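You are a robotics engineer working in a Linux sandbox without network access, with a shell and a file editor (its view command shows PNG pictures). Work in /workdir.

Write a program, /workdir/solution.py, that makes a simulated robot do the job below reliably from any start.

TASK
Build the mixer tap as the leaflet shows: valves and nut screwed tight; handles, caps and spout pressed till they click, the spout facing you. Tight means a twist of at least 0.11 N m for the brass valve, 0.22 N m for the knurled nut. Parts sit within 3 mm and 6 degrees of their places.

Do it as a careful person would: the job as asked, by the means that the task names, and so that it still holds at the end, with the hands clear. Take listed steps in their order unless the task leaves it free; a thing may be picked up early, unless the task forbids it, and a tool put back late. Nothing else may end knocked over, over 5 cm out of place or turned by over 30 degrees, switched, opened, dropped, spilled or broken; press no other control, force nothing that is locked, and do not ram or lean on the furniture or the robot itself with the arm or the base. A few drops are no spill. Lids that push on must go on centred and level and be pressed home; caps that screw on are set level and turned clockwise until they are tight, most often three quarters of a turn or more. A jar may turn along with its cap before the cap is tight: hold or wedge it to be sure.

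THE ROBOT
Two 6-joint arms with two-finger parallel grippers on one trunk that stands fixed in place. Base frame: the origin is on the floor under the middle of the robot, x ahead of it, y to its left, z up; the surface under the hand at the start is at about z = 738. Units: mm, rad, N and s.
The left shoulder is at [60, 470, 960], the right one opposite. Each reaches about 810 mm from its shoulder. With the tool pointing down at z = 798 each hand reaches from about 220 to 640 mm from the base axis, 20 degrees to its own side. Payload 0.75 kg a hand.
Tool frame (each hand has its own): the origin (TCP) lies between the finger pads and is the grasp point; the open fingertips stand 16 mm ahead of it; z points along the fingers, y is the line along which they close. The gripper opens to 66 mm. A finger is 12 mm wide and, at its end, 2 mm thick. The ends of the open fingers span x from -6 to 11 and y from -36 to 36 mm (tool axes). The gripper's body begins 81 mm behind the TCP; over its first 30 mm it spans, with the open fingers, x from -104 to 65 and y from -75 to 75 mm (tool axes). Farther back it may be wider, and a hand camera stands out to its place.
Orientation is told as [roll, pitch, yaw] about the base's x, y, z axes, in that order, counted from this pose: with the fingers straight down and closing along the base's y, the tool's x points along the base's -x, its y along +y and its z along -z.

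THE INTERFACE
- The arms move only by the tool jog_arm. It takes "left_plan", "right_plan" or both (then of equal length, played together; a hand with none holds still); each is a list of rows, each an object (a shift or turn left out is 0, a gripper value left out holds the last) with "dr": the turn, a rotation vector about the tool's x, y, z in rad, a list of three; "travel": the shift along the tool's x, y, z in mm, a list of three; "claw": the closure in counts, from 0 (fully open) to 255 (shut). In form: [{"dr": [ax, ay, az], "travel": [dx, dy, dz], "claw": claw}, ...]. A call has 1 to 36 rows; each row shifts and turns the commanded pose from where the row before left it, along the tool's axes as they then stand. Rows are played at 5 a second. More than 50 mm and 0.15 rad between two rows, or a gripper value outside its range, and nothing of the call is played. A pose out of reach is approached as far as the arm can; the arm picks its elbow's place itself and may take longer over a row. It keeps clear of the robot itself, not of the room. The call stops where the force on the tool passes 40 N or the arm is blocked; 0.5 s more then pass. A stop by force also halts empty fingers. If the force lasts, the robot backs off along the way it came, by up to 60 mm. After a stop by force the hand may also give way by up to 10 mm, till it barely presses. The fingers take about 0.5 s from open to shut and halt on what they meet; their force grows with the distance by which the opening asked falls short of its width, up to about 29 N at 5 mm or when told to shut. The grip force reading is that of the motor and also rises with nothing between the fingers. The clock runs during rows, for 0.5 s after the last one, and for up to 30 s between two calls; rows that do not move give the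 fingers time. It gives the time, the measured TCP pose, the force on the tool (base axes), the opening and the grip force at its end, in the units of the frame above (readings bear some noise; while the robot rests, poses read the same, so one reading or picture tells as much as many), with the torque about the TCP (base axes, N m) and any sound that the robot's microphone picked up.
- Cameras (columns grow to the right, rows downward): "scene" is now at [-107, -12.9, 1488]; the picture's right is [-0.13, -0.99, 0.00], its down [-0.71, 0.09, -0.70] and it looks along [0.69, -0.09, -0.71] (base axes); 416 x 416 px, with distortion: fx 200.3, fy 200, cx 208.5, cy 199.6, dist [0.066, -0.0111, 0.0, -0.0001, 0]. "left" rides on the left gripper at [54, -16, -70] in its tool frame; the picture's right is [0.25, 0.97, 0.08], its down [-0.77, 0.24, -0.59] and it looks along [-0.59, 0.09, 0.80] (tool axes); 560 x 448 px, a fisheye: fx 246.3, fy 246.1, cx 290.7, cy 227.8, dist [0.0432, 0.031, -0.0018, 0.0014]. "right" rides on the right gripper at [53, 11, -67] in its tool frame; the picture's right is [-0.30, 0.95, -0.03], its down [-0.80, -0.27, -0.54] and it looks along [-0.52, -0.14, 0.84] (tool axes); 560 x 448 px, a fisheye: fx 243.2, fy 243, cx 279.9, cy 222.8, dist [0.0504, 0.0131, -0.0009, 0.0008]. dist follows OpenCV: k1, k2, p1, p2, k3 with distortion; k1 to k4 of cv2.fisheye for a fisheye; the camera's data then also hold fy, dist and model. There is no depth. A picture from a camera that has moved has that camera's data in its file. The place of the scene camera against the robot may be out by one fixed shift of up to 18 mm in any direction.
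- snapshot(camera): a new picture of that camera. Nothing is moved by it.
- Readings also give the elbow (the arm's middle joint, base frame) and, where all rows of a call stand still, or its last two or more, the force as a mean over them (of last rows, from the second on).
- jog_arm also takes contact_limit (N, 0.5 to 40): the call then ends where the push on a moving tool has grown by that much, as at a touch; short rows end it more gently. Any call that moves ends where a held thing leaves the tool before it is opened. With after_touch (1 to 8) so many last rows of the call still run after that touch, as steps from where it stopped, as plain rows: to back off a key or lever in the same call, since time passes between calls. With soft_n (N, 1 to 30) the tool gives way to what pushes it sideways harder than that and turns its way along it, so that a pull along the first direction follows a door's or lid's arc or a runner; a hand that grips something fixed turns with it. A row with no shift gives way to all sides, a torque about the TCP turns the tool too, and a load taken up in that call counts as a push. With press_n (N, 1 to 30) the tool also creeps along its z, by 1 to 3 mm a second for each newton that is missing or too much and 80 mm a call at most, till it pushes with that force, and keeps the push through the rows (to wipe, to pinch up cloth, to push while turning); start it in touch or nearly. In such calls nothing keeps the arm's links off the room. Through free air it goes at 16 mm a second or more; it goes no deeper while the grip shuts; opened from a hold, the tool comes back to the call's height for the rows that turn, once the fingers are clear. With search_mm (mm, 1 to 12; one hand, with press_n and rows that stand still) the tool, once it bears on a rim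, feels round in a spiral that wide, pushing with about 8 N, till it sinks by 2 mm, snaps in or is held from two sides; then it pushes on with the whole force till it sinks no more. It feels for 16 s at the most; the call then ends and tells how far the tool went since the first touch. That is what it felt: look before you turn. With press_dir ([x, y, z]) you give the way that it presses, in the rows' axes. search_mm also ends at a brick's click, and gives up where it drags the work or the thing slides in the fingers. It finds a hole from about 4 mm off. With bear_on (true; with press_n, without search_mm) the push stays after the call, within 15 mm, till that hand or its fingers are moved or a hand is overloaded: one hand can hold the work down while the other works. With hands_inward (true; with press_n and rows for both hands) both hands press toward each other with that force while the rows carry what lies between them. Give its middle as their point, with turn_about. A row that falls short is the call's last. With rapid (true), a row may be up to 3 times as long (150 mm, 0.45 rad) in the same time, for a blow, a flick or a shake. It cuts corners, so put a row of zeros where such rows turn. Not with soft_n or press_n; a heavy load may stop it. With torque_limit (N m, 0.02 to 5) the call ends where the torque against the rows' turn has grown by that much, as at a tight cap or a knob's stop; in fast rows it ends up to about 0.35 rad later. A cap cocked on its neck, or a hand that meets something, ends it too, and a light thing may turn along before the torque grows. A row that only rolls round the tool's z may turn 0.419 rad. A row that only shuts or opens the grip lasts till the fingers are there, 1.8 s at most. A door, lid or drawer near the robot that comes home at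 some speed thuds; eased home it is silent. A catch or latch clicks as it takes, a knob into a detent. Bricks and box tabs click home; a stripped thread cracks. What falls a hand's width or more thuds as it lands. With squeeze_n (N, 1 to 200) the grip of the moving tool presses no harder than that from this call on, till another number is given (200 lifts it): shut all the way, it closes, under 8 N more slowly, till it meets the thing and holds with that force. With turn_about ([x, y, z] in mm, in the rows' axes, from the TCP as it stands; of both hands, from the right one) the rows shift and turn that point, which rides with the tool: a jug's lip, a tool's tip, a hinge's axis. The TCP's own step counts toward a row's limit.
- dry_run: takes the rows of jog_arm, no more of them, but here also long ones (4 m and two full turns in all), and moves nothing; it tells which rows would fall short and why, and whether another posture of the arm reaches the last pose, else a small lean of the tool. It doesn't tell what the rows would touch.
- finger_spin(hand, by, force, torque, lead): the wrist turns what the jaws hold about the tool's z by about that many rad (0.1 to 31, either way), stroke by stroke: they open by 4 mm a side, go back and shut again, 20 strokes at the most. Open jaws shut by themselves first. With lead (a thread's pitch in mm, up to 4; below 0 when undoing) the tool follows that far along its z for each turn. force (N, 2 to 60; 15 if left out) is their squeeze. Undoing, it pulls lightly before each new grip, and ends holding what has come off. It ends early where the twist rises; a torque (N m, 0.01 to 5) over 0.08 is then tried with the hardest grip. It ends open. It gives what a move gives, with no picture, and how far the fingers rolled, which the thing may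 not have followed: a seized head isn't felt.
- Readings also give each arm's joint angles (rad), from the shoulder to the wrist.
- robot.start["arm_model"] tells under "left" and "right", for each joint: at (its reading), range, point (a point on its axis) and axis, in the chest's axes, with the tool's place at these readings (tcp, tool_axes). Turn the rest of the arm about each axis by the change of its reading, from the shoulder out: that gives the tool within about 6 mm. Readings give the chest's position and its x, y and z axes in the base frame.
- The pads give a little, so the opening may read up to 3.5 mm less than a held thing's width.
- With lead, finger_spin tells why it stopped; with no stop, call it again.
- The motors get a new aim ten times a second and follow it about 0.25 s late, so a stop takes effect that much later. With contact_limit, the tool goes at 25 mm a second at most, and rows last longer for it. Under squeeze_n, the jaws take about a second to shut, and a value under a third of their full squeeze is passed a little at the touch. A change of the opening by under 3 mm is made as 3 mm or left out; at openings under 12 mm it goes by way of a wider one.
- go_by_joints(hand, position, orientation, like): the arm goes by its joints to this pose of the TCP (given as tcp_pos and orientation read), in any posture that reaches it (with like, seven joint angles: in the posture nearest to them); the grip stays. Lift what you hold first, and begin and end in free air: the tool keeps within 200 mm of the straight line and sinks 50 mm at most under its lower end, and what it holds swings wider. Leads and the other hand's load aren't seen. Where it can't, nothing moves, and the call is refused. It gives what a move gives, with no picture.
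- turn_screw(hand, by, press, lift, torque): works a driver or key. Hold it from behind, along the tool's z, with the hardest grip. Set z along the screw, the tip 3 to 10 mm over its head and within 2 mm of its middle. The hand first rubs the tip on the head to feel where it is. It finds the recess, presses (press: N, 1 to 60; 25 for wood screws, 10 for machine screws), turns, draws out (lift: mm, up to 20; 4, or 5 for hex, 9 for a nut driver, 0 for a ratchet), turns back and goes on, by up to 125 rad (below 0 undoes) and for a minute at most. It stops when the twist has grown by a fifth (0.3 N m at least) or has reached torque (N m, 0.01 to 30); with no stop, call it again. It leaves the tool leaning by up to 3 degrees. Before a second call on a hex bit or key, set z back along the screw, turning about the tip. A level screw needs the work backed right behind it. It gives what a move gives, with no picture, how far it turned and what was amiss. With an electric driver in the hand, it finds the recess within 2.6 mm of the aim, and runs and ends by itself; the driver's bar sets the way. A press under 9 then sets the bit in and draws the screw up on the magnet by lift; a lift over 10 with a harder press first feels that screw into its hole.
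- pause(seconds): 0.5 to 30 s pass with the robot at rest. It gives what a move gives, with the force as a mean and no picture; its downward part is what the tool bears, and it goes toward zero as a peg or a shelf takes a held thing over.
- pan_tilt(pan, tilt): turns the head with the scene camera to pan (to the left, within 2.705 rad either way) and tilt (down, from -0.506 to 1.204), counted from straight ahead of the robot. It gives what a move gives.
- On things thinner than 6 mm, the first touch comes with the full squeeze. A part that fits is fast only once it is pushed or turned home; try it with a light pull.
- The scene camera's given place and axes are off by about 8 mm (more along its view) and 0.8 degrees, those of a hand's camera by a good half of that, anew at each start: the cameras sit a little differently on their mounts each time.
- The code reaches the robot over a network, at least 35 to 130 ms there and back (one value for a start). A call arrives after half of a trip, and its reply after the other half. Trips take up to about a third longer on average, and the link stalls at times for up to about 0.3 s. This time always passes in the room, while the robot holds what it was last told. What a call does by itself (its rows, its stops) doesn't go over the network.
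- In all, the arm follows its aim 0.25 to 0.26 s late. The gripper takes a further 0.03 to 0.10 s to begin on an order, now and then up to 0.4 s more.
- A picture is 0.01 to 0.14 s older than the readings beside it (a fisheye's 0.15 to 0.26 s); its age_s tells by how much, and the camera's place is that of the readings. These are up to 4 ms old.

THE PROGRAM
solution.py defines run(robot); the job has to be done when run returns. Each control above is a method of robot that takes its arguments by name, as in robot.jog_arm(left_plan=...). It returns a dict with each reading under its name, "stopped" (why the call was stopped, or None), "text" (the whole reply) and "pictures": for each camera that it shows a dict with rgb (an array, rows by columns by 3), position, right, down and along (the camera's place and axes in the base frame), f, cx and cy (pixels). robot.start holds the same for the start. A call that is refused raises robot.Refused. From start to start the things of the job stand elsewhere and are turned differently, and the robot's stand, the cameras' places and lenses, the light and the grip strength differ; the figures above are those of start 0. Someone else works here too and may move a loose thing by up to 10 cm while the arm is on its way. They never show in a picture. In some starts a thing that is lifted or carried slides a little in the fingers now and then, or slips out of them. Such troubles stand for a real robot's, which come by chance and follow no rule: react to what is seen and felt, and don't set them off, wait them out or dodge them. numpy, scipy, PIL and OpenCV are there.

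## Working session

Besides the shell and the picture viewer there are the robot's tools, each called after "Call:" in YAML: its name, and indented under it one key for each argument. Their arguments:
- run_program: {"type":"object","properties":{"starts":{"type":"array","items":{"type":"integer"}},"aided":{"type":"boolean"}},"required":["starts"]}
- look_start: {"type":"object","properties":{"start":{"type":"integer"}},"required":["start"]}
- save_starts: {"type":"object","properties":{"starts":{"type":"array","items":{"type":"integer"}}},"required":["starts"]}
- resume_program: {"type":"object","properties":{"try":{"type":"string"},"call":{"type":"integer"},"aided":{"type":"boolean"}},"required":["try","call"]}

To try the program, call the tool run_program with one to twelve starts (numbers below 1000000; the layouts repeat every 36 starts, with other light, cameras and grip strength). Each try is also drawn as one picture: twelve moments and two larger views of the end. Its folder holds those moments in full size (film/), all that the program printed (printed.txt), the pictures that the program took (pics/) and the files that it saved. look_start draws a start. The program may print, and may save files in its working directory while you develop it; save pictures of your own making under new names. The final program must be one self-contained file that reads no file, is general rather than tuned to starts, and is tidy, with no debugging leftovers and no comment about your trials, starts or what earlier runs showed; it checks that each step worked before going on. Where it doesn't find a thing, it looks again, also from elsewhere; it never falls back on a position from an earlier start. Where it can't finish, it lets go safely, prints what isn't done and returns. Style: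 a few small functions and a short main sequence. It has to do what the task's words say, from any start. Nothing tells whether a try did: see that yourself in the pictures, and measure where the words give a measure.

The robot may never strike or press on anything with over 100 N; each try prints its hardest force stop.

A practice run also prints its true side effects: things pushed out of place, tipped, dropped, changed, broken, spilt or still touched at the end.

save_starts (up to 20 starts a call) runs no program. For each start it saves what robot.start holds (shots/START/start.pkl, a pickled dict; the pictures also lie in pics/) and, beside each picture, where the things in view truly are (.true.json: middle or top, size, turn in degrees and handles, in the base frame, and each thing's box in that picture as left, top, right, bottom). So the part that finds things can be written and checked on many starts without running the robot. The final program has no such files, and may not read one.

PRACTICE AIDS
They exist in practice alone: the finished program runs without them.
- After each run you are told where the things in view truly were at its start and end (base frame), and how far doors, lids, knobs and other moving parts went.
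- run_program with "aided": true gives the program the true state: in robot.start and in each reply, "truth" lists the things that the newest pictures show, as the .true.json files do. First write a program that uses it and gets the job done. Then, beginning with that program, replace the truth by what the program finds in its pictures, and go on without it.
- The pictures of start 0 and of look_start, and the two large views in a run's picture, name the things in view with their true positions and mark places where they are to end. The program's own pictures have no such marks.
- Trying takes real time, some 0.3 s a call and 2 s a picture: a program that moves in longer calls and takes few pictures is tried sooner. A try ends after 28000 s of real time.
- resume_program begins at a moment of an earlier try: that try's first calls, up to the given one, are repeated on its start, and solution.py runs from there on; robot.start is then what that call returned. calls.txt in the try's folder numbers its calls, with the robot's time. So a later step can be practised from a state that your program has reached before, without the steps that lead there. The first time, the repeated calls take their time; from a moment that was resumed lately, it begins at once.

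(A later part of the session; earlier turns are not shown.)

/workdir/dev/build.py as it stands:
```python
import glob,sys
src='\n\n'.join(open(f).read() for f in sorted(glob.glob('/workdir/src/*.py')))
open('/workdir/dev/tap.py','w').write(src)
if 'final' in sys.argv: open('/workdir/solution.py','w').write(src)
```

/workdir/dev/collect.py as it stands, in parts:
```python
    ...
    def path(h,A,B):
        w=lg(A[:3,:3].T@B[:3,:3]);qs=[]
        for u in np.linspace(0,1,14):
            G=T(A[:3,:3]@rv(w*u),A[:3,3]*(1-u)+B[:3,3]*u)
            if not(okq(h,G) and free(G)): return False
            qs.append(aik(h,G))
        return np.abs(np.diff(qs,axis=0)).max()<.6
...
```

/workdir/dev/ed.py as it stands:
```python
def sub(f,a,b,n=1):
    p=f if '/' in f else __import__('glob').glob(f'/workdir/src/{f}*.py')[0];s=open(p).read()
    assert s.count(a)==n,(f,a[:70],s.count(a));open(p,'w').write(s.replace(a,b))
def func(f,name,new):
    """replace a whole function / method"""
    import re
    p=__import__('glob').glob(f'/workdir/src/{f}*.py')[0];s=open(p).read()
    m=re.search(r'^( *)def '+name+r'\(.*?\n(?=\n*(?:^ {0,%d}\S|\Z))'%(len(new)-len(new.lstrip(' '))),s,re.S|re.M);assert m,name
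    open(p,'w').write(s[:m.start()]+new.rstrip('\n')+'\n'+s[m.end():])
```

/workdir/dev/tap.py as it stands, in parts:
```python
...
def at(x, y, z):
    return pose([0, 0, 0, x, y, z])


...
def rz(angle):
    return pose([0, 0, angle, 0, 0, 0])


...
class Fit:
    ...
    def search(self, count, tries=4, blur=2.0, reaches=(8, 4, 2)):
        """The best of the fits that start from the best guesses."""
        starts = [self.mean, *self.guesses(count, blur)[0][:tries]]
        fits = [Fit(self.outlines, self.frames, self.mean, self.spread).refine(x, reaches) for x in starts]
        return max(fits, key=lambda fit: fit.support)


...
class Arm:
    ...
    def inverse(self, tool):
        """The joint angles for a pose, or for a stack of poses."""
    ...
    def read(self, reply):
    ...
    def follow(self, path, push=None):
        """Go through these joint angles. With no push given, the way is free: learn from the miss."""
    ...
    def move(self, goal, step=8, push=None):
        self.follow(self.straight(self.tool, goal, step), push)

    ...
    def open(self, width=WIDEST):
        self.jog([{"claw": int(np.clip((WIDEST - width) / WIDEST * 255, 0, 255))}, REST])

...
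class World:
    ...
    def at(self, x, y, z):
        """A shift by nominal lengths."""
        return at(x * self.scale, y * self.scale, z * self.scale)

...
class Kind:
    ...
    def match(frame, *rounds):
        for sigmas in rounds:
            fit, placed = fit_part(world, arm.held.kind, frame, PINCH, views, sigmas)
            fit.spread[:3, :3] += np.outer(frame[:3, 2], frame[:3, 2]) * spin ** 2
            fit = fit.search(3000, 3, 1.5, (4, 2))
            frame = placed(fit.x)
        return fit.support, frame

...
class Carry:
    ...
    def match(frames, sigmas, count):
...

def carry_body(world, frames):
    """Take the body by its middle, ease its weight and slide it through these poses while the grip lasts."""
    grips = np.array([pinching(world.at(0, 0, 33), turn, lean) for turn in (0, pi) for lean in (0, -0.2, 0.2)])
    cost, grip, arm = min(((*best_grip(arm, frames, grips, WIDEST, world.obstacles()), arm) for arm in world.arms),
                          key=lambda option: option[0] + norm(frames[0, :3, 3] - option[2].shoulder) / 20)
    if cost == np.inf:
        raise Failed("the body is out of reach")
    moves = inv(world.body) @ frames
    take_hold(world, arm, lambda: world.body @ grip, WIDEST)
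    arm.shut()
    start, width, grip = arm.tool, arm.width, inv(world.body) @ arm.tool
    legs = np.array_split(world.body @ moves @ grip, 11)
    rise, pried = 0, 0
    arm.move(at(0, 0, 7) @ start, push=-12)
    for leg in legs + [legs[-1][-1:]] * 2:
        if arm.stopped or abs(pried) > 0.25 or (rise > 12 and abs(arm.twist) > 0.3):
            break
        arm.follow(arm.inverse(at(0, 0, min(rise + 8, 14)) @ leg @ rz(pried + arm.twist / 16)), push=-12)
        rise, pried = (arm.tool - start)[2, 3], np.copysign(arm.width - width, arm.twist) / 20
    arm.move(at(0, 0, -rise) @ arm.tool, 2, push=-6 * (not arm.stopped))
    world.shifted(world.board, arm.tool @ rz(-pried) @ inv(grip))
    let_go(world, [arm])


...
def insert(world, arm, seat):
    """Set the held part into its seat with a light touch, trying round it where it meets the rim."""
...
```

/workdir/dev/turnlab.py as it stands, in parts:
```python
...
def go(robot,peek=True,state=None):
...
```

```bash
cd /workdir && export OMP_NUM_THREADS=1 && cat > tmp/turnstat2.py <<'E'
import sys,re,glob,ast
import numpy as np
R=[]
for run in sorted(glob.glob('/workdir/runs/0[2-9]*')):
    if int(run.split('/')[-1][:3])<int(sys.argv[1]): continue
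    try: L=open(run+'/out.txt').read().split('\n')
    except: continue
    cur=None;sh=None
    for l in L:
        if re.search(r'\] turn .*\[\]',l): cur=[l,[]]
        elif cur and ' shut ' in l: sh=l.split()[2:4]
        elif cur and ' pull -12' in l:
            f=re.match(r'.*pull -12 \[(.*?)\] (\S+) (\S+) \[.*\] (\S+)',l)
            if f: cur[1].append([*map(float,f[1].split()),float(f[2]),float(f[3]),float(f[4])])
        elif cur and ' carried ' in l and cur[1]:
            A=np.array(cur[1]);g=re.match(r'.*turn (\S+) from \[(.*?)\] to \[(.*?)\] \[(.*?)\]',cur[0]);p=np.array(g[4].split(),float)
            r=min(np.hypot(p[0]-60,p[1]-s*470) for s in(1,-1))
            R.append((r,f"{run[-8:].strip('tars')} r{r:.0f} ang{float(g[1]):.0f} grip{sh} z {(A[:,5]-A[0,5]).round().astype(int).tolist()} Fz {(-A[:,2]).round().astype(int).tolist()} tw {np.abs(A[:,3]).max()}".replace(', ',' ')));cur=None
for r,l in sorted(R): print(l)
E
python tmp/turnstat2.py 29; grep -h "pull" runs/03[1-3]_*/out.txt | cut -c1-100 | head -60
```

```text
154 r412 ang17 grip['50.4' '33.0'] z [0 0 -2 -2 -1 -1 -1 -1 -1 0 0 0 0 0] Fz [27 26 20 20 20 21 20 22 23 22 22 20 22 23] tw 0.55
154 r423 ang82 grip['50.4' '32.5'] z [0 0 0 0 0 1 1 1 3 5 7] Fz [26 17 17 18 25 24 20 20 18 20 20] tw 1.29
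124 r424 ang58 grip['52.5' '30.7'] z [0 1 2 2 3 2 2 2 2 1 1 2 2 2] Fz [28 27 27 26 28 30 28 28 28 28 27 22 20 21] tw 0.72
226 r424 ang82 grip['50.4' '33.4'] z [0 -2 -2 -2 -3 -3 -3 -2 -2 -2 -1 0 0 0] Fz [26 24 17 19 22 21 24 26 20 22 20 20 19 20] tw 1.34
108 r429 ang17 grip['51.6' '32.9'] z [0 0 1 1 3 3 3 3 3 3 3 3 3 3] Fz [21 24 26 26 25 27 26 27 27 27 28 28 28 28] tw 0.06
124 r429 ang90 grip['52.5' '30.8'] z [0 0 -1 -1 0 1 3 5] Fz [28 26 23 17 20 19 19 18] tw 0.85
114 r432 ang138 grip['50.4' '32.6'] z [0 1 3 3 4 5 7 9 10 10 11 11 11 11] Fz [25 22 23 24 23 21 22 21 21 22 23 25 23 24] tw 0.1
163 r434 ang19 grip['53.5' '32.7'] z [0 1 3 5 7 8 8 8 7 7 7 7 7 7] Fz [28 25 25 25 25 29 29 29 28 29 30 30 28 29] tw 0.09
114 r434 ang26 grip['50.4' '33.2'] z [0 1 2 4 6 6 6 6 6 6 5 5 5 5] Fz [26 21 21 22 22 25 26 25 26 25 26 25 26 27] tw 0.06
136 r437 ang-119 grip['51.0' '32.1'] z [0 1 4 6 11 11 10 10 9 8 7 6 5 5] Fz [27 24 22 23 22 24 26 25 25 25 26 26 27 26] tw 0.08
137 r437 ang10 grip['51.8' '32.9'] z [0 0 5 6 10 10 10 10 10 9 10 10 10 10] Fz [27 23 22 22 22 26 25 25 26 26 25 26 26 26] tw 0.05
145 r438 ang138 grip['52.2' '33.4'] z [0 0 3 7 8 10 11 13 13 9 9 9 9 9] Fz [25 21 22 22 24 22 24 23 24 23 26 27 26 26] tw 0.06
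110 r438 ang50 grip['50.0' '31.4'] z [0 1 4 9 10 10 10 10 10 10 10 10 10 10] Fz [25 21 22 21 21 25 24 25 24 23 23 24 24 24] tw 0.08
138 r439 ang79 grip['50.4' '29.2'] z [0 0 1 1 2 1 1 1 1 1 1 0 0 -1] Fz [27 25 26 24 24 27 26 26 26 26 26 26 27 25] tw 0.09
156 r439 ang31 grip['49.9' '31.1'] z [0 0 4 7 9 9 9 9 9 9 10 10 10 10] Fz [25 21 20 20 20 24 22 23 24 22 23 24 23 23] tw 0.03
155 r449 ang-81 grip['50.2' '28.7'] z [0 3 8 9 8 9 9 9 9 10 10 11 11 10] Fz [25 21 20 21 20 23 23 22 24 24 23 24 23 23] tw 0.05
129 r465 ang-86 grip['53.2' '32.5'] z [0 1 2 3 3 5 6 6 6 6 6 6 6 6] Fz [28 24 24 23 24 28 28 28 29 28 28 28 28 27] tw 0.09
117 r474 ang23 grip['50.0' '33.1'] z [0 0 0 0 0 1 0 0 0 0 0 1 1 1] Fz [24 26 25 26 24 26 23 19 25 20 16 17 18 18] tw 0.79
122 r476 ang-96 grip['51.6' '33.3'] z [0 0 0 0 0 0 0 0 0 2 7 7 8 8] Fz [26 24 26 26 27 27 28 27 22 22 22 21 26 25] tw 0.06
117 r477 ang138 grip['50.0' '32.5'] z [0 4 10 11 11 11 11 14 13 12 11 11 11 11] Fz [24 20 20 20 20 19 22 22 22 21 22 23 22 22] tw 0.07
104 r480 ang36 grip['53.1' '33.0'] z [0 0 1 2 3 3 4 4 4 4 4 3 2 3] Fz [28 25 26 26 26 29 29 28 28 28 28 28 28 27] tw 0.06
104 r481 ang138 grip['53.1' '33.5'] z [0 1 2 3 7 7 9 9 9 9 9 9 9 9] Fz [27 25 25 25 25 26 25 26 27 29 27 26 28 26] tw 0.06
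125 r483 ang-16 grip['50.1' '32.6'] z [0 0 -1 -1 -1 -1 -1 -1 -1 -1 -1 -1 -1 -1] Fz [25 26 20 18 15 13 15 12 16 12 12 12 17 11] tw 1.01
147 r492 ang100 grip['51.8' '33.3'] z [0 3 7 9 10 12 12 12 12 12 12 10 10 10] Fz [27 23 22 23 23 23 24 24 25 26 25 25 27 27] tw 0.04
125 r493 ang-138 grip['50.1' '32.3'] z [0 4 10 11 10 10 12 12 13 13 12 13 13 13] Fz [25 21 21 21 21 20 20 21 22 22 23 23 23 23] tw 0.05
[161]    pull -12 [ -3.3  -0.8 -25.3] 0.06 50.0 [-0.2 -0.5] 788.45
[162]    pull -12 [ -5.4  -4.  -20.9] 0.06 50.0 [-0.3 -1.4] 789.84
[163]    pull -12 [ -5.6  -4.3 -21.9] 0.01 50.0 [-2.1  0.3] 792.86
[164]    pull -12 [ -5.3  -4.3 -21.2] -0.02 50.0 [0.  1.3] 797.16
[165]    pull -12 [ -5.7  -4.9 -20.6] 0.0 50.0 [-0.2 -0. ] 798.54
[166]    pull -12 [  0.4   0.3 -24.6] 0.02 50.0 [-1.1 -0. ] 798.49
[167]    pull -12 [  1.6   1.5 -23.7] 0.0 50.0 [ 0.3 -1.2] 798.53
[168]    pull -12 [  0.3   1.  -24.8] -0.01 50.0 [-0.2 -0.9] 798.68
[169]    pull -12 [  3.    0.9 -24.1] 0.08 50.0 [ 0.2 -0.8] 798.64
[170]    pull -12 [  3.4   2.2 -22.8] 0.02 50.0 [ 0.2 -0. ] 798.37
[171]    pull -12 [  4.2   3.1 -23.3] 0.05 50.0 [ 0.4 -0.6] 798.46
[172]    pull -12 [  4.    2.7 -23.5] 0.02 50.0 [ 0.5 -0.4] 798.45
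[173]    pull -12 [  3.1   2.2 -23.6] 0.04 50.0 [ 0.5 -0.4] 798.45
[174]    pull -12 [  2.9   2.5 -23.9] 0.05 50.0 [ 0.5 -0.4] 798.45
[175]    pull -6 [-6.9 -4.3  1.9] -0.02 50.0 [-2.9 -2.1] 786.93
[118]    pull -12 [ -1.3  -1.3 -27.3] -0.04 51.8 [-0.3 -1.8] 792.6
[119]    pull -12 [ -4.4  -4.6 -23.3] -0.04 51.8 [-2.4 -1.4] 793.01
[120]    pull -12 [ -4.9  -5.2 -22.5] -0.02 51.8 [-0.9 -0.5] 797.33
[121]    pull -12 [ -4.4  -4.5 -22.4] -0.04 51.8 [-2.2 -2.5] 798.3
[122]    pull -12 [ -4.8  -5.  -22.5] -0.03 51.8 [-1.1 -1. ] 802.12
[123]    pull -12 [ -1.    0.  -25.6] -0.04 51.8 [ 0.5 -0.6] 802.78
[124]    pull -12 [  0.1   0.8 -25.3] 0.0 51.8 [-0.6 -0.5] 802.44
[125]    pull -12 [  3.8   3.7 -25.4] -0.05 51.8 [-0.1  0.4] 802.56
[126]    pull -12 [  3.1   3.9 -26.2] -0.04 51.8 [0.3 0.2] 802.58
[127]    pull -12 [  3.6   3.8 -25.6] -0.03 51.8 [-0.1 -0. ] 802.06
[128]    pull -12 [  2.9   3.8 -24.9] -0.01 51.8 [-0.6 -0.8] 802.13
[129]    pull -12 [  0.6   1.1 -26.3] -0.03 51.8 [-0.1 -0.5] 802.16
[130]    pull -12 [  1.6   0.9 -25.7] -0.03 51.8 [-0.3 -0.6] 802.53
[131]    pull -12 [  2.9   3.6 -26. ] -0.04 51.8 [0.1 0. ] 802.36
[132]    pull -6 [-6.5 -5.1  2.5] -0.04 51.8 [-2.3 -1.6] 791.02
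```

```bash
cd /workdir && python - <<'E'
import sys;sys.path.insert(0,'dev')
from ed import *
sub('h_','''def carry_body(world, frames):
    """Take the body by its middle, ease its weight and slide it through these poses while the grip lasts."""
''','''def lift_clear(arm):
    """Pull up harder and harder, till the hand has risen by about a centimetre; tells the last pull."""
    start = arm.tool
    for pull in (12, 12, 14, 16, 18, 20):
        arm.move(at(0, 0, min((arm.tool - start)[2, 3] + 7, 14)) @ start, push=-pull)
        if arm.stopped or arm.force[2] < -35 or (arm.tool - start)[2, 3] > 9:
            break
    return pull


def carry_body(world, frames):
    """Take the body by its middle and carry it low through these poses; set it down early if it drags."""
''')
sub('h_','''    rise, pried = 0, 0
    arm.move(at(0, 0, 7) @ start, push=-12)
    for leg in legs + [legs[-1][-1:]] * 2:
        if arm.stopped or abs(pried) > 0.25 or (rise > 12 and abs(arm.twist) > 0.3):
            break
        arm.follow(arm.inverse(at(0, 0, min(rise + 8, 14)) @ leg @ rz(pried + arm.twist / 16)), push=-12)
''','''    pull = lift_clear(arm)
    rise, pried = (arm.tool - start)[2, 3], 0
    for leg in legs + [legs[-1][-1:]] * 2:
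        if arm.stopped or abs(pried) > 0.12 or (rise > 7 and abs(arm.twist) > 0.35):
            break
        arm.follow(arm.inverse(at(0, 0, min(rise + 8, 14)) @ leg @ rz(pried + arm.twist / 16)), push=-pull)
''')
sub('h_','push=-6 * (not arm.stopped))','push=(6 - pull) * (not arm.stopped))')
E
python dev/build.py && cat > solution.py <<'E'
import sys;sys.path.insert(0,'/workdir/dev')
import turnlab
def run(robot): turnlab.go(robot,peek=False)
E
sed -i "s/^    try:\$/    hook('lift_clear',before=lambda a:P('   lift from',a.tool[2,3]),after=lambda r,a:P('   lifted',r))\n    try:/" dev/turnlab.py && cat dev/turnlab.py && cat > tmp/turnstat3.py <<'E'
import sys,re,glob
import numpy as np
for run in sorted(glob.glob(f'/workdir/runs/{sys.argv[1]}*')):
    z0=None
    for l in open(run+'/out.txt'):
        if ' lift from' in l: z0=float(l.split()[-1]);A=[];n=0
        elif ' lifted ' in l: n=len(A)
        elif z0 and ' pull ' in l:
            f=re.match(r'.*pull (\S+) \[(.*?)\] (\S+) (\S+) \[.*\] (\S+)',l);A.append([float(f[1]),*map(float,f[2].split()),float(f[3]),float(f[4]),float(f[5])-z0])
        elif ' carried ' in l:
            A=np.array(A);i=lambda v:str(v.round().astype(int).tolist()).replace(', ',' ')
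            print('   w',A[0,5],'pull',A[n-1,0],'lift',i(A[:n,6]),i(-A[:n,3]),'z',i(A[n:,6]),'F',i(-A[n:,3]),'tw',np.abs(A[:,4]).max(),'\n  ',l.strip()[:170]);z0=None
        elif re.search(r'\] turn .*\[\]',l) or '!!' in l or '>>' in l and 'stopped' in l: print(run[-3:],l.strip()[:150])
        elif ' slid ' in l: print(run[-3:],'slid',l[l.index('[(['):].strip() if '[([' in l else '')
E
```

```text
"""run only prepare + face_front, with the truth after each pull"""
from lab import *
import lab,tap
def go(robot,peek=True,state=None):
    instrument()
    def after(r,a,path,push=None):
        if peek and push and push<0:
            a.robot.snapshot(camera='scene');P('      truth',tb(),'tool',a.tool[:3,3],np.degrees(yaw_of(a.tool)))
    hook('follow',after=after,owner=Arm)
    hook('lift_clear',before=lambda a:P('   lift from',a.tool[2,3]),after=lambda r,a:P('   lifted',r))
    try:
        if state: w=restore(robot,'/workdir/runs/'+state)
        else: w=World(Rob(robot));tap.prepare(w)
        tap.tried(w,tap.face_front);tap.tried(w,World.park)
    except Exception: P('!! CRASH',traceback.format_exc())
    finally: P('END t',Rob.t,'cpu',time.process_time())
```

Call:
run_program:
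  starts: [226,154,124,125,117,104,163,138,122,147]
  aided: true

```text
start 226: the program ran to its end; ended at 277 s after 143 calls; force stops 0; side effects: none; picture: runs/053_start226/film.png
truly, at the start (base frame, mm): tap body middle [441.0, -176.0, 783.0], turned -172.0 degrees; trim ring middle [345.0, 72.0, 755.0], turned -87.0 degrees; valve cover middle [355.0, -46.0, 757.0], turned 154.0 degrees; trim ring middle [366.0, -282.0, 755.0], turned -87.0 degrees; valve cover middle [512.0, -299.0, 757.0], turned 29.0 degrees; nylon bush middle [305.0, 205.0, 757.0], turned 25.0 degrees; brass valve middle [482.0, 24.0, 754.0], turned 177.0 degrees; cross handle middle [390.0, 212.0, 755.0], turned -70.0 degrees; red cap middle [340.0, 147.0, 758.0], turned -87.0 degrees; brass valve middle [564.0, -61.0, 754.0], turned -150.0 degrees; cross handle middle [584.0, -382.0, 755.0], turned 154.0 degrees; blue cap middle [371.0, -357.0, 758.0], turned -87.0 degrees; knurled nut middle [506.0, 248.0, 755.0], turned 72.0 degrees; curved spout middle [435.0, -424.0, 831.0], turned -86.0 degrees; tap parts board middle [444.0, -100.0, 752.0], turned -87.0 degrees
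truly, at the end (base frame, mm): tap body middle [403.0, -199.0, 783.0], turned -173.0 degrees; trim ring middle [314.0, 42.0, 755.0], turned -87.0 degrees; valve cover middle [531.0, -359.0, 757.0], turned 114.0 degrees; trim ring middle [333.0, -313.0, 755.0], turned -87.0 degrees; valve cover middle [478.0, -330.0, 757.0], turned 29.0 degrees; nylon bush middle [276.0, 176.0, 757.0], turned 25.0 degrees; brass valve middle [451.0, -8.0, 754.0], turned 177.0 degrees; cross handle middle [361.0, 182.0, 755.0], turned -71.0 degrees; red cap middle [310.0, 117.0, 758.0], turned -87.0 degrees; brass valve middle [532.0, -93.0, 754.0], turned -151.0 degrees; cross handle middle [551.0, -413.0, 755.0], turned 154.0 degrees; blue cap middle [337.0, -387.0, 758.0], turned -87.0 degrees; knurled nut middle [477.0, 217.0, 755.0], turned 71.0 degrees; curved spout middle [400.0, -454.0, 831.0], turned -87.0 degrees; blue tray middle [441.0, 641.0, 752.0], turned -94.0 degrees

start 154: the program ran to its end; ended at 445 s after 236 calls; force stops 0; side effects: none; picture: runs/053_start154/film.png
truly, at the start (base frame, mm): tap body middle [441.0, -176.0, 783.0], turned -172.0 degrees; trim ring middle [345.0, 72.0, 755.0], turned -87.0 degrees; valve cover middle [355.0, -46.0, 757.0], turned 154.0 degrees; trim ring middle [366.0, -282.0, 755.0], turned -87.0 degrees; valve cover middle [512.0, -299.0, 757.0], turned 29.0 degrees; nylon bush middle [305.0, 205.0, 757.0], turned 25.0 degrees; brass valve middle [482.0, 24.0, 754.0], turned 177.0 degrees; cross handle middle [390.0, 212.0, 755.0], turned -70.0 degrees; red cap middle [340.0, 147.0, 758.0], turned -87.0 degrees; brass valve middle [564.0, -61.0, 754.0], turned -150.0 degrees; cross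 handle middle [584.0, -382.0, 755.0], turned 154.0 degrees; blue cap middle [371.0, -357.0, 758.0], turned -87.0 degrees; knurled nut middle [506.0, 248.0, 755.0], turned 72.0 degrees; curved spout middle [435.0, -424.0, 831.0], turned -86.0 degrees; tap parts board middle [444.0, -100.0, 752.0], turned -87.0 degrees
truly, at the end (base frame, mm): tap body middle [343.0, -68.0, 783.0], turned -90.0 degrees; trim ring middle [293.0, 125.0, 755.0], turned -87.0 degrees; valve cover middle [513.0, -273.0, 757.0], turned 108.0 degrees; trim ring middle [316.0, -234.0, 755.0], turned -94.0 degrees; valve cover middle [459.0, -247.0, 757.0], turned 29.0 degrees; nylon bush middle [255.0, 259.0, 757.0], turned 25.0 degrees; brass valve middle [430.0, 76.0, 754.0], turned 177.0 degrees; cross handle middle [339.0, 265.0, 755.0], turned -70.0 degrees; red cap middle [287.0, 200.0, 758.0], turned -87.0 degrees; brass valve middle [511.0, -8.0, 754.0], turned -150.0 degrees; cross handle middle [531.0, -329.0, 755.0], turned 154.0 degrees; blue cap middle [317.0, -304.0, 758.0], turned -87.0 degrees; knurled nut middle [455.0, 301.0, 755.0], turned 72.0 degrees; curved spout middle [381.0, -371.0, 831.0], turned -86.0 degrees; blue tray middle [441.0, 641.0, 752.0], turned -94.0 degrees

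start 124: the program ran to its end; ended at 445 s after 221 calls; force stops 0; side effects: none; picture: runs/053_start124/film.png
truly, at the start (base frame, mm): tap body middle [401.0, -129.0, 790.0], turned 180.0 degrees; trim ring middle [349.0, 47.0, 761.0], turned -96.0 degrees; valve cover middle [468.0, -20.0, 762.0], turned 19.0 degrees; trim ring middle [308.0, -320.0, 761.0], turned -96.0 degrees; valve cover middle [402.0, -260.0, 762.0], turned -173.0 degrees; nylon bush middle [543.0, 275.0, 751.0], turned -36.0 degrees; brass valve middle [549.0, -49.0, 759.0], turned 91.0 degrees; cross handle middle [485.0, 140.0, 761.0], turned -167.0 degrees; red cap middle [357.0, 125.0, 763.0], turned 94.0 degrees; brass valve middle [519.0, -411.0, 759.0], turned -16.0 degrees; cross handle middle [466.0, -447.0, 761.0], turned -131.0 degrees; blue cap middle [300.0, -398.0, 763.0], turned -96.0 degrees; knurled nut middle [443.0, 255.0, 749.0], turned 32.0 degrees; curved spout middle [354.0, -477.0, 840.0], turned -96.0 degrees; tap parts board middle [420.0, -147.0, 757.0], turned -96.0 degrees; tap leaflet middle [736.0, -170.0, 870.0], turned -101.0 degrees
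truly, at the end (base frame, mm): tap body middle [395.0, -220.0, 790.0], turned -90.0 degrees; trim ring middle [334.0, -26.0, 761.0], turned -96.0 degrees; valve cover middle [507.0, -348.0, 762.0], turned -3.0 degrees; trim ring middle [295.0, -393.0, 761.0], turned -96.0 degrees; valve cover middle [446.0, -439.0, 762.0], turned 160.0 degrees; nylon bush middle [543.0, 275.0, 751.0], turned -36.0 degrees; brass valve middle [535.0, -122.0, 759.0], turned 91.0 degrees; cross handle middle [470.0, 67.0, 761.0], turned -167.0 degrees; red cap middle [343.0, 52.0, 763.0], turned 94.0 degrees; brass valve middle [506.0, -484.0, 759.0], turned -15.0 degrees; cross handle middle [454.0, -519.0, 761.0], turned -131.0 degrees; blue cap middle [286.0, -471.0, 763.0], turned -96.0 degrees; knurled nut middle [309.0, -94.0, 760.0], turned 42.0 degrees; curved spout middle [341.0, -550.0, 840.0], turned -96.0 degrees; tap parts board middle [406.0, -220.0, 757.0], turned -96.0 degrees; blue tray middle [549.0, 613.0, 758.0], turned -102.0 degrees

start 125: the program ran to its end; ended at 174 s after 86 calls; force stops 0; side effects: tap cover0 on the floor; picture: runs/053_start125/film.png
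truly, at the start (base frame, mm): tap body middle [530.0, 45.0, 800.0], turned 63.0 degrees; trim ring middle [393.0, 232.0, 772.0], turned -93.0 degrees; valve cover middle [331.0, 254.0, 769.0], turned -97.0 degrees; trim ring middle [372.0, -122.0, 772.0], turned -93.0 degrees; valve cover middle [401.0, -223.0, 773.0], turned -94.0 degrees; nylon bush middle [445.0, 275.0, 773.0], turned 168.0 degrees; brass valve middle [533.0, 210.0, 771.0], turned 137.0 degrees; cross handle middle [507.0, 474.0, 761.0], turned 54.0 degrees; red cap middle [398.0, 306.0, 774.0], turned 49.0 degrees; brass valve middle [528.0, -208.0, 771.0], turned 73.0 degrees; cross handle middle [367.0, 18.0, 772.0], turned 89.0 degrees; blue cap middle [367.0, -196.0, 774.0], turned -93.0 degrees; knurled nut middle [577.0, 299.0, 772.0], turned 123.0 degrees; curved spout middle [423.0, -270.0, 848.0], turned -93.0 degrees; tap parts board middle [471.0, 49.0, 769.0], turned -93.0 degrees
truly, at the end (base frame, mm): tap body middle [530.0, 45.0, 800.0], turned 63.0 degrees; trim ring middle [393.0, 232.0, 772.0], turned -93.0 degrees; valve cover middle [519.0, 278.0, 27.0], turned -154.0 degrees; trim ring middle [372.0, -122.0, 772.0], turned -93.0 degrees; valve cover middle [401.0, -223.0, 773.0], turned -94.0 degrees; nylon bush middle [445.0, 275.0, 773.0], turned 168.0 degrees; brass valve middle [533.0, 210.0, 771.0], turned 137.0 degrees; cross handle middle [507.0, 474.0, 761.0], turned 54.0 degrees; red cap middle [398.0, 306.0, 774.0], turned 49.0 degrees; brass valve middle [528.0, -208.0, 771.0], turned 73.0 degrees; cross handle middle [367.0, 18.0, 772.0], turned 89.0 degrees; blue cap middle [367.0, -196.0, 774.0], turned -93.0 degrees; knurled nut middle [577.0,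 299.0, 772.0], turned 123.0 degrees; curved spout middle [423.0, -270.0, 848.0], turned -93.0 degrees

start 117: the program ran to its end; ended at 509 s after 247 calls; force stops 0; side effects: tap board was pushed out of place; picture: runs/053_start117/film.png
truly, at the start (base frame, mm): tap body middle [499.0, -28.0, 792.0], turned 110.0 degrees; trim ring middle [371.0, 137.0, 764.0], turned -86.0 degrees; valve cover middle [521.0, 149.0, 765.0], turned -11.0 degrees; trim ring middle [393.0, -215.0, 764.0], turned -86.0 degrees; valve cover middle [314.0, -59.0, 759.0], turned -148.0 degrees; nylon bush middle [453.0, 354.0, 754.0], turned 122.0 degrees; brass valve middle [326.0, -104.0, 753.0], turned 139.0 degrees; cross handle middle [478.0, 227.0, 764.0], turned -154.0 degrees; red cap middle [366.0, 211.0, 766.0], turned -173.0 degrees; brass valve middle [350.0, -269.0, 762.0], turned -121.0 degrees; cross handle middle [587.0, -340.0, 764.0], turned 10.0 degrees; blue cap middle [398.0, -289.0, 766.0], turned -86.0 degrees; knurled nut middle [533.0, 352.0, 758.0], turned -147.0 degrees; curved spout middle [462.0, -355.0, 839.0], turned -86.0 degrees; tap parts board middle [470.0, -33.0, 760.0], turned -86.0 degrees
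truly, at the end (base frame, mm): tap body middle [472.0, -250.0, 792.0], turned -90.0 degrees; trim ring middle [300.0, -63.0, 764.0], turned -86.0 degrees; valve cover middle [450.0, -52.0, 765.0], turned -11.0 degrees; trim ring middle [322.0, -415.0, 764.0], turned -86.0 degrees; valve cover middle [493.0, 4.0, 765.0], turned -19.0 degrees; nylon bush middle [287.0, -141.0, 765.0], turned 75.0 degrees; brass valve middle [300.0, -311.0, 762.0], turned -136.0 degrees; cross handle middle [408.0, 26.0, 764.0], turned -154.0 degrees; red cap middle [295.0, 11.0, 766.0], turned -173.0 degrees; brass valve middle [280.0, -469.0, 762.0], turned -121.0 degrees; cross handle middle [516.0, -541.0, 764.0], turned 10.0 degrees; blue cap middle [327.0, -489.0, 766.0], turned -86.0 degrees; knurled nut middle [301.0, -221.0, 763.0], turned 93.0 degrees; curved spout middle [391.0, -555.0, 839.0], turned -86.0 degrees; tap parts board middle [399.0, -233.0, 760.0], turned -86.0 degrees; blue tray middle [514.0, 717.0, 760.0], turned -74.0 degrees

start 104: the program ran to its end; ended at 581 s after 334 calls; force stops 0; side effects: tap board was pushed out of place; picture: runs/053_start104/film.png
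truly, at the start (base frame, mm): tap body middle [579.0, -61.0, 801.0], turned 97.0 degrees; trim ring middle [418.0, 145.0, 771.0], turned -88.0 degrees; valve cover middle [550.0, 103.0, 772.0], turned -154.0 degrees; trim ring middle [435.0, -230.0, 771.0], turned -88.0 degrees; valve cover middle [616.0, -226.0, 772.0], turned 56.0 degrees; nylon bush middle [580.0, 173.0, 772.0], turned 61.0 degrees; brass valve middle [399.0, -72.0, 770.0], turned 85.0 degrees; cross handle middle [466.0, 270.0, 771.0], turned -176.0 degrees; red cap middle [415.0, 224.0, 773.0], turned -88.0 degrees; brass valve middle [383.0, -276.0, 770.0], turned -155.0 degrees; cross handle middle [405.0, -362.0, 771.0], turned 5.0 degrees; blue cap middle [438.0, -309.0, 773.0], turned -88.0 degrees; knurled nut middle [539.0, 325.0, 771.0], turned -57.0 degrees; curved spout middle [504.0, -380.0, 851.0], turned -88.0 degrees; tap parts board middle [520.0, -38.0, 768.0], turned -88.0 degrees
truly, at the end (base frame, mm): tap body middle [495.0, -257.0, 801.0], turned -96.0 degrees; trim ring middle [331.0, -53.0, 771.0], turned -87.0 degrees; valve cover middle [386.0, -88.0, 772.0], turned -148.0 degrees; trim ring middle [349.0, -428.0, 771.0], turned -87.0 degrees; valve cover middle [530.0, -423.0, 772.0], turned 56.0 degrees; nylon bush middle [493.0, -25.0, 772.0], turned 62.0 degrees; brass valve middle [312.0, -270.0, 770.0], turned 85.0 degrees; cross handle middle [378.0, 72.0, 771.0], turned -176.0 degrees; red cap middle [328.0, 26.0, 773.0], turned -87.0 degrees; brass valve middle [298.0, -475.0, 770.0], turned -154.0 degrees; cross handle middle [320.0, -560.0, 771.0], turned 5.0 degrees; blue cap middle [352.0, -507.0, 773.0], turned -87.0 degrees; knurled nut middle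 [451.0, 127.0, 771.0], turned -57.0 degrees; curved spout middle [420.0, -578.0, 851.0], turned -87.0 degrees; tap parts board middle [434.0, -236.0, 768.0], turned -87.0 degrees

start 163: the program ran to its end; ended at 161 s after 81 calls; force stops 0; side effects: none; picture: runs/053_start163/film.png
truly, at the start (base frame, mm): tap body middle [448.0, -83.0, 797.0], turned -109.0 degrees; trim ring middle [390.0, 126.0, 767.0], turned -95.0 degrees; valve cover middle [572.0, 76.0, 768.0], turned 17.0 degrees; trim ring middle [355.0, -250.0, 767.0], turned -95.0 degrees; valve cover middle [416.0, 299.0, 768.0], turned 0.0 degrees; nylon bush middle [501.0, 333.0, 757.0], turned 26.0 degrees; brass valve middle [363.0, -7.0, 765.0], turned -159.0 degrees; cross handle middle [621.0, 278.0, 767.0], turned -6.0 degrees; red cap middle [398.0, 205.0, 769.0], turned -95.0 degrees; brass valve middle [312.0, -186.0, 765.0], turned -14.0 degrees; cross handle middle [504.0, -331.0, 767.0], turned 36.0 degrees; blue cap middle [347.0, -329.0, 769.0], turned 157.0 degrees; knurled nut middle [552.0, -168.0, 767.0], turned -23.0 degrees; curved spout middle [403.0, -410.0, 848.0], turned -95.0 degrees; tap parts board middle [467.0, -71.0, 763.0], turned -95.0 degrees
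truly, at the end (base frame, mm): tap body middle [448.0, -83.0, 797.0], turned -109.0 degrees; trim ring middle [390.0, 126.0, 767.0], turned -95.0 degrees; valve cover middle [572.0, 76.0, 768.0], turned 17.0 degrees; trim ring middle [355.0, -250.0, 767.0], turned -95.0 degrees; valve cover middle [416.0, 299.0, 768.0], turned 0.0 degrees; nylon bush middle [463.0, 368.0, 757.0], turned 27.0 degrees; brass valve middle [363.0, -7.0, 765.0], turned -159.0 degrees; cross handle middle [621.0, 278.0, 767.0], turned -6.0 degrees; red cap middle [398.0, 205.0, 769.0], turned -95.0 degrees; brass valve middle [312.0, -186.0, 765.0], turned -14.0 degrees; cross handle middle [504.0, -331.0, 767.0], turned 36.0 degrees; blue cap middle [347.0, -329.0, 769.0], turned 157.0 degrees; knurled nut middle [552.0, -168.0, 767.0], turned -23.0 degrees; curved spout middle [403.0, -410.0, 848.0], turned -95.0 degrees

start 138: the program ran to its end; ended at 322 s after 154 calls; force stops 0; side effects: tap board was pushed out of place; picture: runs/053_start138/film.png
truly, at the start (base frame, mm): tap body middle [547.0, -82.0, 789.0], turned -169.0 degrees; trim ring middle [444.0, 92.0, 761.0], turned -97.0 degrees; valve cover middle [567.0, 107.0, 762.0], turned 85.0 degrees; trim ring middle [402.0, -261.0, 761.0], turned -97.0 degrees; valve cover middle [495.0, 247.0, 762.0], turned -109.0 degrees; nylon bush middle [618.0, 223.0, 762.0], turned -116.0 degrees; brass valve middle [499.0, -210.0, 759.0], turned -92.0 degrees; cross handle middle [558.0, 190.0, 761.0], turned -70.0 degrees; red cap middle [452.0, 167.0, 763.0], turned -97.0 degrees; brass valve middle [423.0, 13.0, 759.0], turned 134.0 degrees; cross handle middle [618.0, -374.0, 761.0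], turned 92.0 degrees; blue cap middle [394.0, -335.0, 763.0], turned -97.0 degrees; knurled nut middle [381.0, -156.0, 760.0], turned 55.0 degrees; curved spout middle [445.0, -412.0, 837.0], turned -97.0 degrees; tap parts board middle [511.0, -95.0, 757.0], turned -97.0 degrees
truly, at the end (base frame, mm): tap body middle [458.0, -272.0, 789.0], turned -90.0 degrees; trim ring middle [346.0, -91.0, 761.0], turned -97.0 degrees; valve cover middle [469.0, -78.0, 762.0], turned 85.0 degrees; trim ring middle [304.0, -445.0, 761.0], turned -97.0 degrees; valve cover middle [398.0, 63.0, 762.0], turned -109.0 degrees; nylon bush middle [521.0, 38.0, 762.0], turned -116.0 degrees; brass valve middle [396.0, -61.0, 759.0], turned 1.0 degrees; cross handle middle [461.0, 6.0, 761.0], turned -70.0 degrees; red cap middle [355.0, -17.0, 763.0], turned -97.0 degrees; brass valve middle [325.0, -171.0, 759.0], turned 134.0 degrees; cross handle middle [519.0, -559.0, 761.0], turned 92.0 degrees; blue cap middle [295.0, -519.0, 763.0], turned -97.0 degrees; knurled nut middle [282.0, -339.0, 760.0], turned 55.0 degrees; curved spout middle [346.0, -596.0, 837.0], turned -97.0 degrees; tap parts board middle [413.0, -279.0, 757.0], turned -97.0 degrees

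start 122: the program ran to its end; ended at 265 s after 137 calls; force stops 0; side effects: tap board was pushed out of place; picture: runs/053_start122/film.png
truly, at the start (base frame, mm): tap body middle [498.0, 9.0, 793.0], turned 6.0 degrees; trim ring middle [363.0, 208.0, 764.0], turned -90.0 degrees; valve cover middle [456.0, 381.0, 766.0], turned 172.0 degrees; trim ring middle [363.0, -155.0, 764.0], turned -90.0 degrees; valve cover middle [569.0, 367.0, 766.0], turned 52.0 degrees; nylon bush middle [424.0, 295.0, 766.0], turned -40.0 degrees; brass valve middle [588.0, 159.0, 763.0], turned 85.0 degrees; cross handle middle [568.0, 210.0, 764.0], turned -122.0 degrees; red cap middle [363.0, 285.0, 766.0], turned -90.0 degrees; brass valve middle [421.0, -206.0, 763.0], turned -162.0 degrees; cross handle middle [558.0, -224.0, 764.0], turned -16.0 degrees; blue cap middle [363.0, -231.0, 766.0], turned -90.0 degrees; knurled nut middle [319.0, -79.0, 764.0], turned 160.0 degrees; curved spout middle [424.0, -303.0, 842.0], turned -90.0 degrees; tap parts board middle [454.0, 27.0, 761.0], turned -90.0 degrees
truly, at the end (base frame, mm): tap body middle [433.0, 156.0, 793.0], turned -90.0 degrees; trim ring middle [288.0, 362.0, 764.0], turned -90.0 degrees; valve cover middle [380.0, 535.0, 766.0], turned 172.0 degrees; trim ring middle [289.0, -1.0, 764.0], turned -90.0 degrees; valve cover middle [493.0, 522.0, 766.0], turned 53.0 degrees; nylon bush middle [348.0, 449.0, 766.0], turned -40.0 degrees; brass valve middle [513.0, 314.0, 763.0], turned 85.0 degrees; cross handle middle [492.0, 365.0, 764.0], turned -121.0 degrees; brass valve middle [348.0, -52.0, 763.0], turned -161.0 degrees; cross handle middle [485.0, -70.0, 764.0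], turned -16.0 degrees; blue cap middle [290.0, -78.0, 766.0], turned -90.0 degrees; knurled nut middle [245.0, 74.0, 764.0], turned 160.0 degrees; curved spout middle [351.0, -150.0, 842.0], turned -90.0 degrees; tap parts board middle [379.0, 180.0, 761.0], turned -90.0 degrees

start 147: the program ran to its end; ended at 360 s after 173 calls; force stops 0; side effects: none; picture: runs/053_start147/film.png
truly, at the start (base frame, mm): tap body middle [445.0, -196.0, 798.0], turned 170.0 degrees; trim ring middle [335.0, 106.0, 770.0], turned -97.0 degrees; valve cover middle [512.0, 20.0, 772.0], turned 34.0 degrees; trim ring middle [288.0, -256.0, 770.0], turned -97.0 degrees; valve cover middle [428.0, 7.0, 772.0], turned 64.0 degrees; nylon bush middle [359.0, 279.0, 772.0], turned 72.0 degrees; brass valve middle [292.0, 19.0, 769.0], turned 84.0 degrees; cross handle middle [497.0, 218.0, 770.0], turned -51.0 degrees; red cap middle [345.0, 182.0, 773.0], turned -97.0 degrees; brass valve middle [503.0, -66.0, 769.0], turned 16.0 degrees; cross handle middle [447.0, -436.0, 770.0], turned -139.0 degrees; blue cap middle [278.0, -333.0, 773.0], turned -97.0 degrees; knurled nut middle [413.0, 205.0, 770.0], turned 108.0 degrees; curved spout middle [329.0, -412.0, 849.0], turned -97.0 degrees; tap parts board middle [402.0, -87.0, 767.0], turned -97.0 degrees
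truly, at the end (base frame, mm): tap body middle [405.0, -48.0, 799.0], turned -90.0 degrees; trim ring middle [345.0, 158.0, 770.0], turned -97.0 degrees; valve cover middle [522.0, 72.0, 772.0], turned 34.0 degrees; trim ring middle [298.0, -204.0, 770.0], turned -97.0 degrees; valve cover middle [458.0, -271.0, 772.0], turned 31.0 degrees; nylon bush middle [368.0, 331.0, 772.0], turned 72.0 degrees; brass valve middle [302.0, 71.0, 769.0], turned 84.0 degrees; cross handle middle [506.0, 271.0, 770.0], turned -51.0 degrees; red cap middle [355.0, 234.0, 773.0], turned -97.0 degrees; brass valve middle [488.0, -326.0, 769.0], turned 180.0 degrees; cross handle middle [458.0, -383.0, 770.0], turned -139.0 degrees; blue cap middle [289.0, -281.0, 773.0], turned -97.0 degrees; knurled nut middle [422.0, 258.0, 770.0], turned 108.0 degrees; curved spout middle [341.0, -360.0, 849.0], turned -97.0 degrees; blue tray middle [523.0, 603.0, 765.0], turned -96.0 degrees
```

```bash
cd /workdir && cp tmp/solution_051.py solution.py; python tmp/turnstat3.py 053; echo; cut -c1-230 runs/053_start125/out.txt; ls runs/053_start125/pics | grep png | tail -5
```

```text
104 slid [([492.0, -259.0], 97.0, 0), ([433.0, -236.0], -88.0, 0)]
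104 [120] turn 137.51 from [26.1 58.6] to [20. 60.] [ 492.6 -259.7] []
   w 53.1 pull -20.0 lift [5 4 4 4 4 4] [27 29 28 29 30 31] z [6 8 10 11 13 13 14 14 14 14 14 14 14 2] F [28 28 27 28 28 28 28 28 28 28 30 30 29 19] tw 0.06 
   [152] carried [ 498.4 -258.4] -125.94 [ 430.2 -240.6] -88.25 [([500.0, -251.0], -125.0, 0), ([434.0, -236.0], -88.0, 0)]
104 [152] turn 35.95 from [19.9 67.6] to [20. 60.] [ 490.8 -258.7] []
104 [167]    >> jog_arm stopped in row 5 (right hand): the arm was blocked
   w 53.1 pull -20.0 lift [1 2 3 3 3 4] [29 29 29 30 30 31] z [4 3 1] F [31 30 4] tw 0.07 
   [174] carried [ 496.5 -258.2] -125.86 [ 430.6 -240.7] -88.26 [([498.0, -251.0], -125.0, 0), ([434.0, -236.0], -88.0, 0)]
104 [174] turn 35.86 from [19.5 65.4] to [20. 60.] [ 491.1 -258.9] []
   w 53.1 pull -20.0 lift [1 2 3 3 3 3] [28 29 29 30 29 31] z [3 3 1 1 1 2 2 2] F [30 29 29 11 13 13 18 8] tw 1.53 
   [200] carried [ 494.7 -259.4] -119.67 [ 429.6 -244. ] -88.24 [([497.0, -253.0], -119.0, 0), ([433.0, -236.0], -87.0, 0)]
104 [200] turn 29.69 from [17.5 64.6] to [20. 60.] [ 490.1 -262.1] []
104 [215]    >> jog_arm stopped in row 5 (right hand): the arm was blocked
   w 53.1 pull -20.0 lift [2 3 3 4 4 4] [29 29 29 31 30 30] z [4 4 3] F [30 28 3] tw 0.17 
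   [222] carried [ 494.4 -259.8] -119.86 [ 429.5 -246.3] -88.07 [([496.0, -253.0], -119.0, 0), ([433.0, -236.0], -87.0, 0)]
104 [222] turn 30.05 from [15.7 64.4] to [10. 60.] [ 489.8 -254.2] []
   w 53.1 pull -20.0 lift [4 4 4 4 4 4] [29 27 29 29 28 29] z [4 4 4 4 4 4 6 5] F [30 28 26 24 23 17 18 12] tw 1.27 
   [248] carried [ 493.5 -257.7] -115.66 [ 429.6 -248.2] -88.01 [([496.0, -251.0], -115.0, 0), ([433.0, -236.0], -87.0, 0)]
104 [248] turn 25.91 from [11.7 63.6] to [10. 60.] [ 489.9 -256.2] []
   w 53.1 pull -20.0 lift [2 2 3 4 4 4] [27 28 29 29 30 31] z [4 4 4 2 1 1 1 2 3 2] F [31 32 31 31 31 24 16 12 16 9] tw 1.43 
   [276] carried [ 492.4 -256.7] -105.43 [ 430.9 -243.1] -88.21 [([494.0, -250.0], -105.0, 0), ([433.0, -236.0], -87.0, 0)]
104 [276] turn 15.48 from [15.5 61. ] to [20. 60.] [ 491.5 -261.2] []
104 [295]    >> jog_arm stopped in row 5 (right hand): the arm was blocked
   w 53.1 pull -20.0 lift [1 1 2 2 2 3] [26 27 29 30 29 31] z [3 3 3 2 2 2 1] F [30 30 31 31 26 21 1] tw 0.88 
   [302] carried [ 492.3 -260.5] -103.63 [ 430.6 -243.4] -88.18 [([494.0, -254.0], -103.0, 0), ([433.0, -236.0], -87.0, 0)]
104 [302] turn 13.71 from [19.1 61.2] to [20. 60.] [ 491.2 -261.4] []
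   w 53.1 pull -20.0 lift [1 1 1 2 3 3] [26 26 24 28 30 30] z [3 3 3 2 2 2 2 2 2 3 3] F [31 30 30 31 27 26 21 18 15 17 13] tw 1.45 
   [331] carried [ 493.  -262.6] -96.73 [ 431.2 -242.5] -88.12 [([495.0, -257.0], -96.0, 0), ([434.0, -236.0], -87.0, 0)]
117 slid [([428.0, -229.0], 110.0, 0), ([399.0, -233.0], -86.0, 0)]
117 [178] turn 137.51 from [-3.3 31.3] to [20. 60.] [ 456.9 -249.3] []
   w 50.0 pull -20.0 lift [2 2 2 2 2 4] [25 22 27 27 28 28] z [7 11 15 21 21 21 21 21 21 21 21 21 21 3] F [24 24 23 22 20 22 21 21 21 21 21 20 20 18] tw 0.09 
   [212] carried [ 462.6 -247. ] -112.41 [ 393.6 -235.4] -86.52 [([467.0, -247.0], -112.0, 0), ([399.0, -233.0], -86.0, 0)]
117 [212] turn 22.29 from [15.7 68.1] to [20. 70.] [ 464.7 -251.2] []
   w 50.0 pull -20.0 lift [4 4 4 5 4 4] [24 24 25 26 27 28] z [4 4 4 4 4 4 4 4 4 4 4 4 4 1] F [28 28 27 28 28 28 28 28 27 28 27 28 28 18] tw 0.08 
   [244] carried [ 466.9 -249.9] -89.89 [ 393.5 -234.1] -86.71 [([472.0, -250.0], -90.0, 0), ([399.0, -233.0], -86.0, 0)]
122 slid [([423.0, 163.0], 6.0, 0), ([379.0, 180.0], -90.0, 0)]
122 [101] turn -96.03 from [15.9 45.1] to [20. 50.] [425.3 161.9] []
   w 51.3 pull -20.0 lift [3 1 2 2 3 3] [25 27 27 27 28 28] z [5 5 6 6 6 6 6 7 10 12 14 14 14 1] F [26 28 29 28 29 28 29 26 26 25 25 27 28 18] tw 0.08 
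   [134] carried [428.6 156.5] -90.1 [374. 182.] -89.24 [([433.0, 156.0], -90.0, 0), ([379.0, 180.0], -90.0, 0)]
124 slid [([386.0, -201.0], 179.0, 0), ([406.0, -219.0], -96.0, 0)]
124 [157] turn 89.84 from [-18.5 -20.7] to [  0. -10.] [ 406.  -214.9] []
   w 52.5 pull -20.0 lift [0 0 1 1 1 1] [28 29 29 30 30 31] z [1 1 1 -1 1 3 4] F [30 29 31 15 13 17 11] tw 0.99 
   [182] carried [ 405.1 -218.2] -165.37 [ 415.8 -217.1] -95.52 [([395.0, -221.0], -166.0, 0), ([406.0, -220.0], -96.0, 0)]
124 [182] turn 75.86 from [  2.2 -10.6] to [  0. -10.] [ 405.9 -216.1] []
   w 52.5 pull -20.0 lift [0 0 1 0 1 1] [28 28 29 29 31 31] z [1 1 1 1 1 1 1 2 1 1 2 2 2 1] F [32 30 30 31 31 31 30 30 29 29 30 32 31 18] tw 0.05 
   [214] carried [ 404.6 -214.9] -89.58 [ 415.2 -216. ] -96.06 [([395.0, -220.0], -90.0, 0), ([406.0, -220.0], -96.0, 0)]
124 [218] !! Trouble: the bush is not where it was.
125 [84]    >> jog_arm heard: thud / stopped in row 9 (left hand): the held thing left the tool
125 [84] !! Trouble: the arm was stopped (stopped in row 9 (left hand): the held thing left the tool; the commanded pose is now the measured one).
138 slid [([448.0, -266.0], -169.0, 0), ([413.0, -279.0], -97.0, 0)]
138 [119] turn 79.27 from [-17.2  33.3] to [-10.  40.] [ 453.4 -272.3] []
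   w 50.4 pull -20.0 lift [1 1 2 2 2 2] [26 25 26 28 28 28] z [3 4 6 6 6 6 6 6 6 6 5 5 5 2] F [28 28 28 28 30 30 29 28 29 30 29 28 29 18] tw 0.06 
   [151] carried [ 456.2 -270.1] -90.47 [ 411.  -277.2] -97.45 [([458.0, -272.0], -90.0, 0), ([413.0, -279.0], -97.0, 0)]
147 [110] turn 100.46 from [102.3  57.7] to [ 20. -10.] [ 390.1 -105.6] []
   w 51.8 pull -20.0 lift [4 4 4 4 4 4] [27 27 27 28 28 30] z [8 14 22 24 23 23 22 22 22 22 22 22 22 2] F [26 25 23 23 23 22 22 22 21 22 23 22 22 20] tw 0.06 
   [142] carried [395.3 -99.1] -90.13 [401.5 -86.5] -97.65 [([394.0, -101.0], -90.0, 0), ([402.0, -87.0], -97.0, 0)]
147 slid [([405.0, -48.0], -90.0, 0), ([412.0, -35.0], -97.0, 0)]
154 slid [([407.0, -215.0], -173.0, 0), ([411.0, -139.0], -87.0, 0)]
154 [119] turn 82.05 from [75.7 -7.3] to [ 10. -70.] [ 340.9 -153.9] []
   w 50.4 pull -20.0 lift [1 1 1 1 2 2] [26 25 28 27 28 29] z [1 1 0 1 1 2 2 2 4 4] F [30 21 18 23 26 24 24 17 19 6] tw 1.27 
   [147] carried [ 340.8 -153.6] -124.26 [ 382.6 -140.4] -85.1 [([342.0, -151.0], -124.0, 0), ([385.0, -113.0], -86.0, 0)]
154 slid [([352.0, -181.0], -125.0, 0), ([396.0, -144.0], -87.0, 0)]
154 [173] turn 35.55 from [ 33.4 -45. ] to [ 20. -50.] [ 346.7 -174. ] []
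   w 50.4 pull -20.0 lift [2 2 2 2 2 2] [26 27 26 28 28 30] z [5 8 8 9 8 8 8 8 8 8 8 8 8 1] F [25 24 25 25 28 28 28 28 28 29 28 28 28 18] tw 0.24 
   [206] carried [ 349.1 -167.5] -89.89 [ 396.5 -147.3] -86.57 [([349.0, -166.0], -90.0, 0), ([396.0, -144.0], -87.0, 0)]
154 slid [([343.0, -68.0], -90.0, 0), ([390.0, -47.0], -87.0, 0)]
163 [78] !! Trouble: the bush is not where it was.
226 slid [([408.0, -214.0], -173.0, 0), ([412.0, -137.0], -87.0, 0)]
226 [119] turn 82.01 from [75.  -6.8] to [ 10. -70.] [ 341.1 -152.6] []
226 [134]    >> jog_arm stopped in row 16 (right hand): the held thing left the tool
226 [140] !! Trouble: the board is not where it was.

[8] calibrate 0.93
[16] calibrate 0.81
[74] survey 26 [468.6  50.7 760.1  -1.6   0.9 529.1  50.5   1.1]
[74] found 13 spo58 cov57t29 han58 bus68 cov59 han51 rin66 rin67 nut58 val55t90 val68t90 cap84 cap92 cpu 31
[74] == body t 119.0
[74] slide by [-81.5 164.5] to [387.  215.1]
[74] relay to [ 41.7 148.4   0. ] y-64 t0.0 cpu 2.9
[74] pick left cost 1.45 leans 12 20 cover [103.1 284.2  -2.9] y-70 t29.3 T[103.  292.4 -11.8] y-160 t28
[78]    refit 0.65 cover [105.9 286.6  -3.3] y-70 t29.0 T[103.  292.4 -11.8] y-160 t28
[80]    refit 0.65 cover [106.4 286.5  -3.6] y-70 t29.0 T[103.  292.4 -11.8] y-160 t28
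[83]    shut 33.4 33.8 [ 0.7 -0.7  1.9]
[84]    >> jog_arm heard: thud / stopped in row 9 (left hand): the held thing left the tool
[84] !! Trouble: the arm was stopped (stopped in row 9 (left hand): the held thing left the tool; the commanded pose is now the measured one).
[85]    >> jog_arm heard: thud
[86] END t 173.9 cpu 56.24
085_right.png
088_right.png
090_right.png
095_left.png
098_left.png
```

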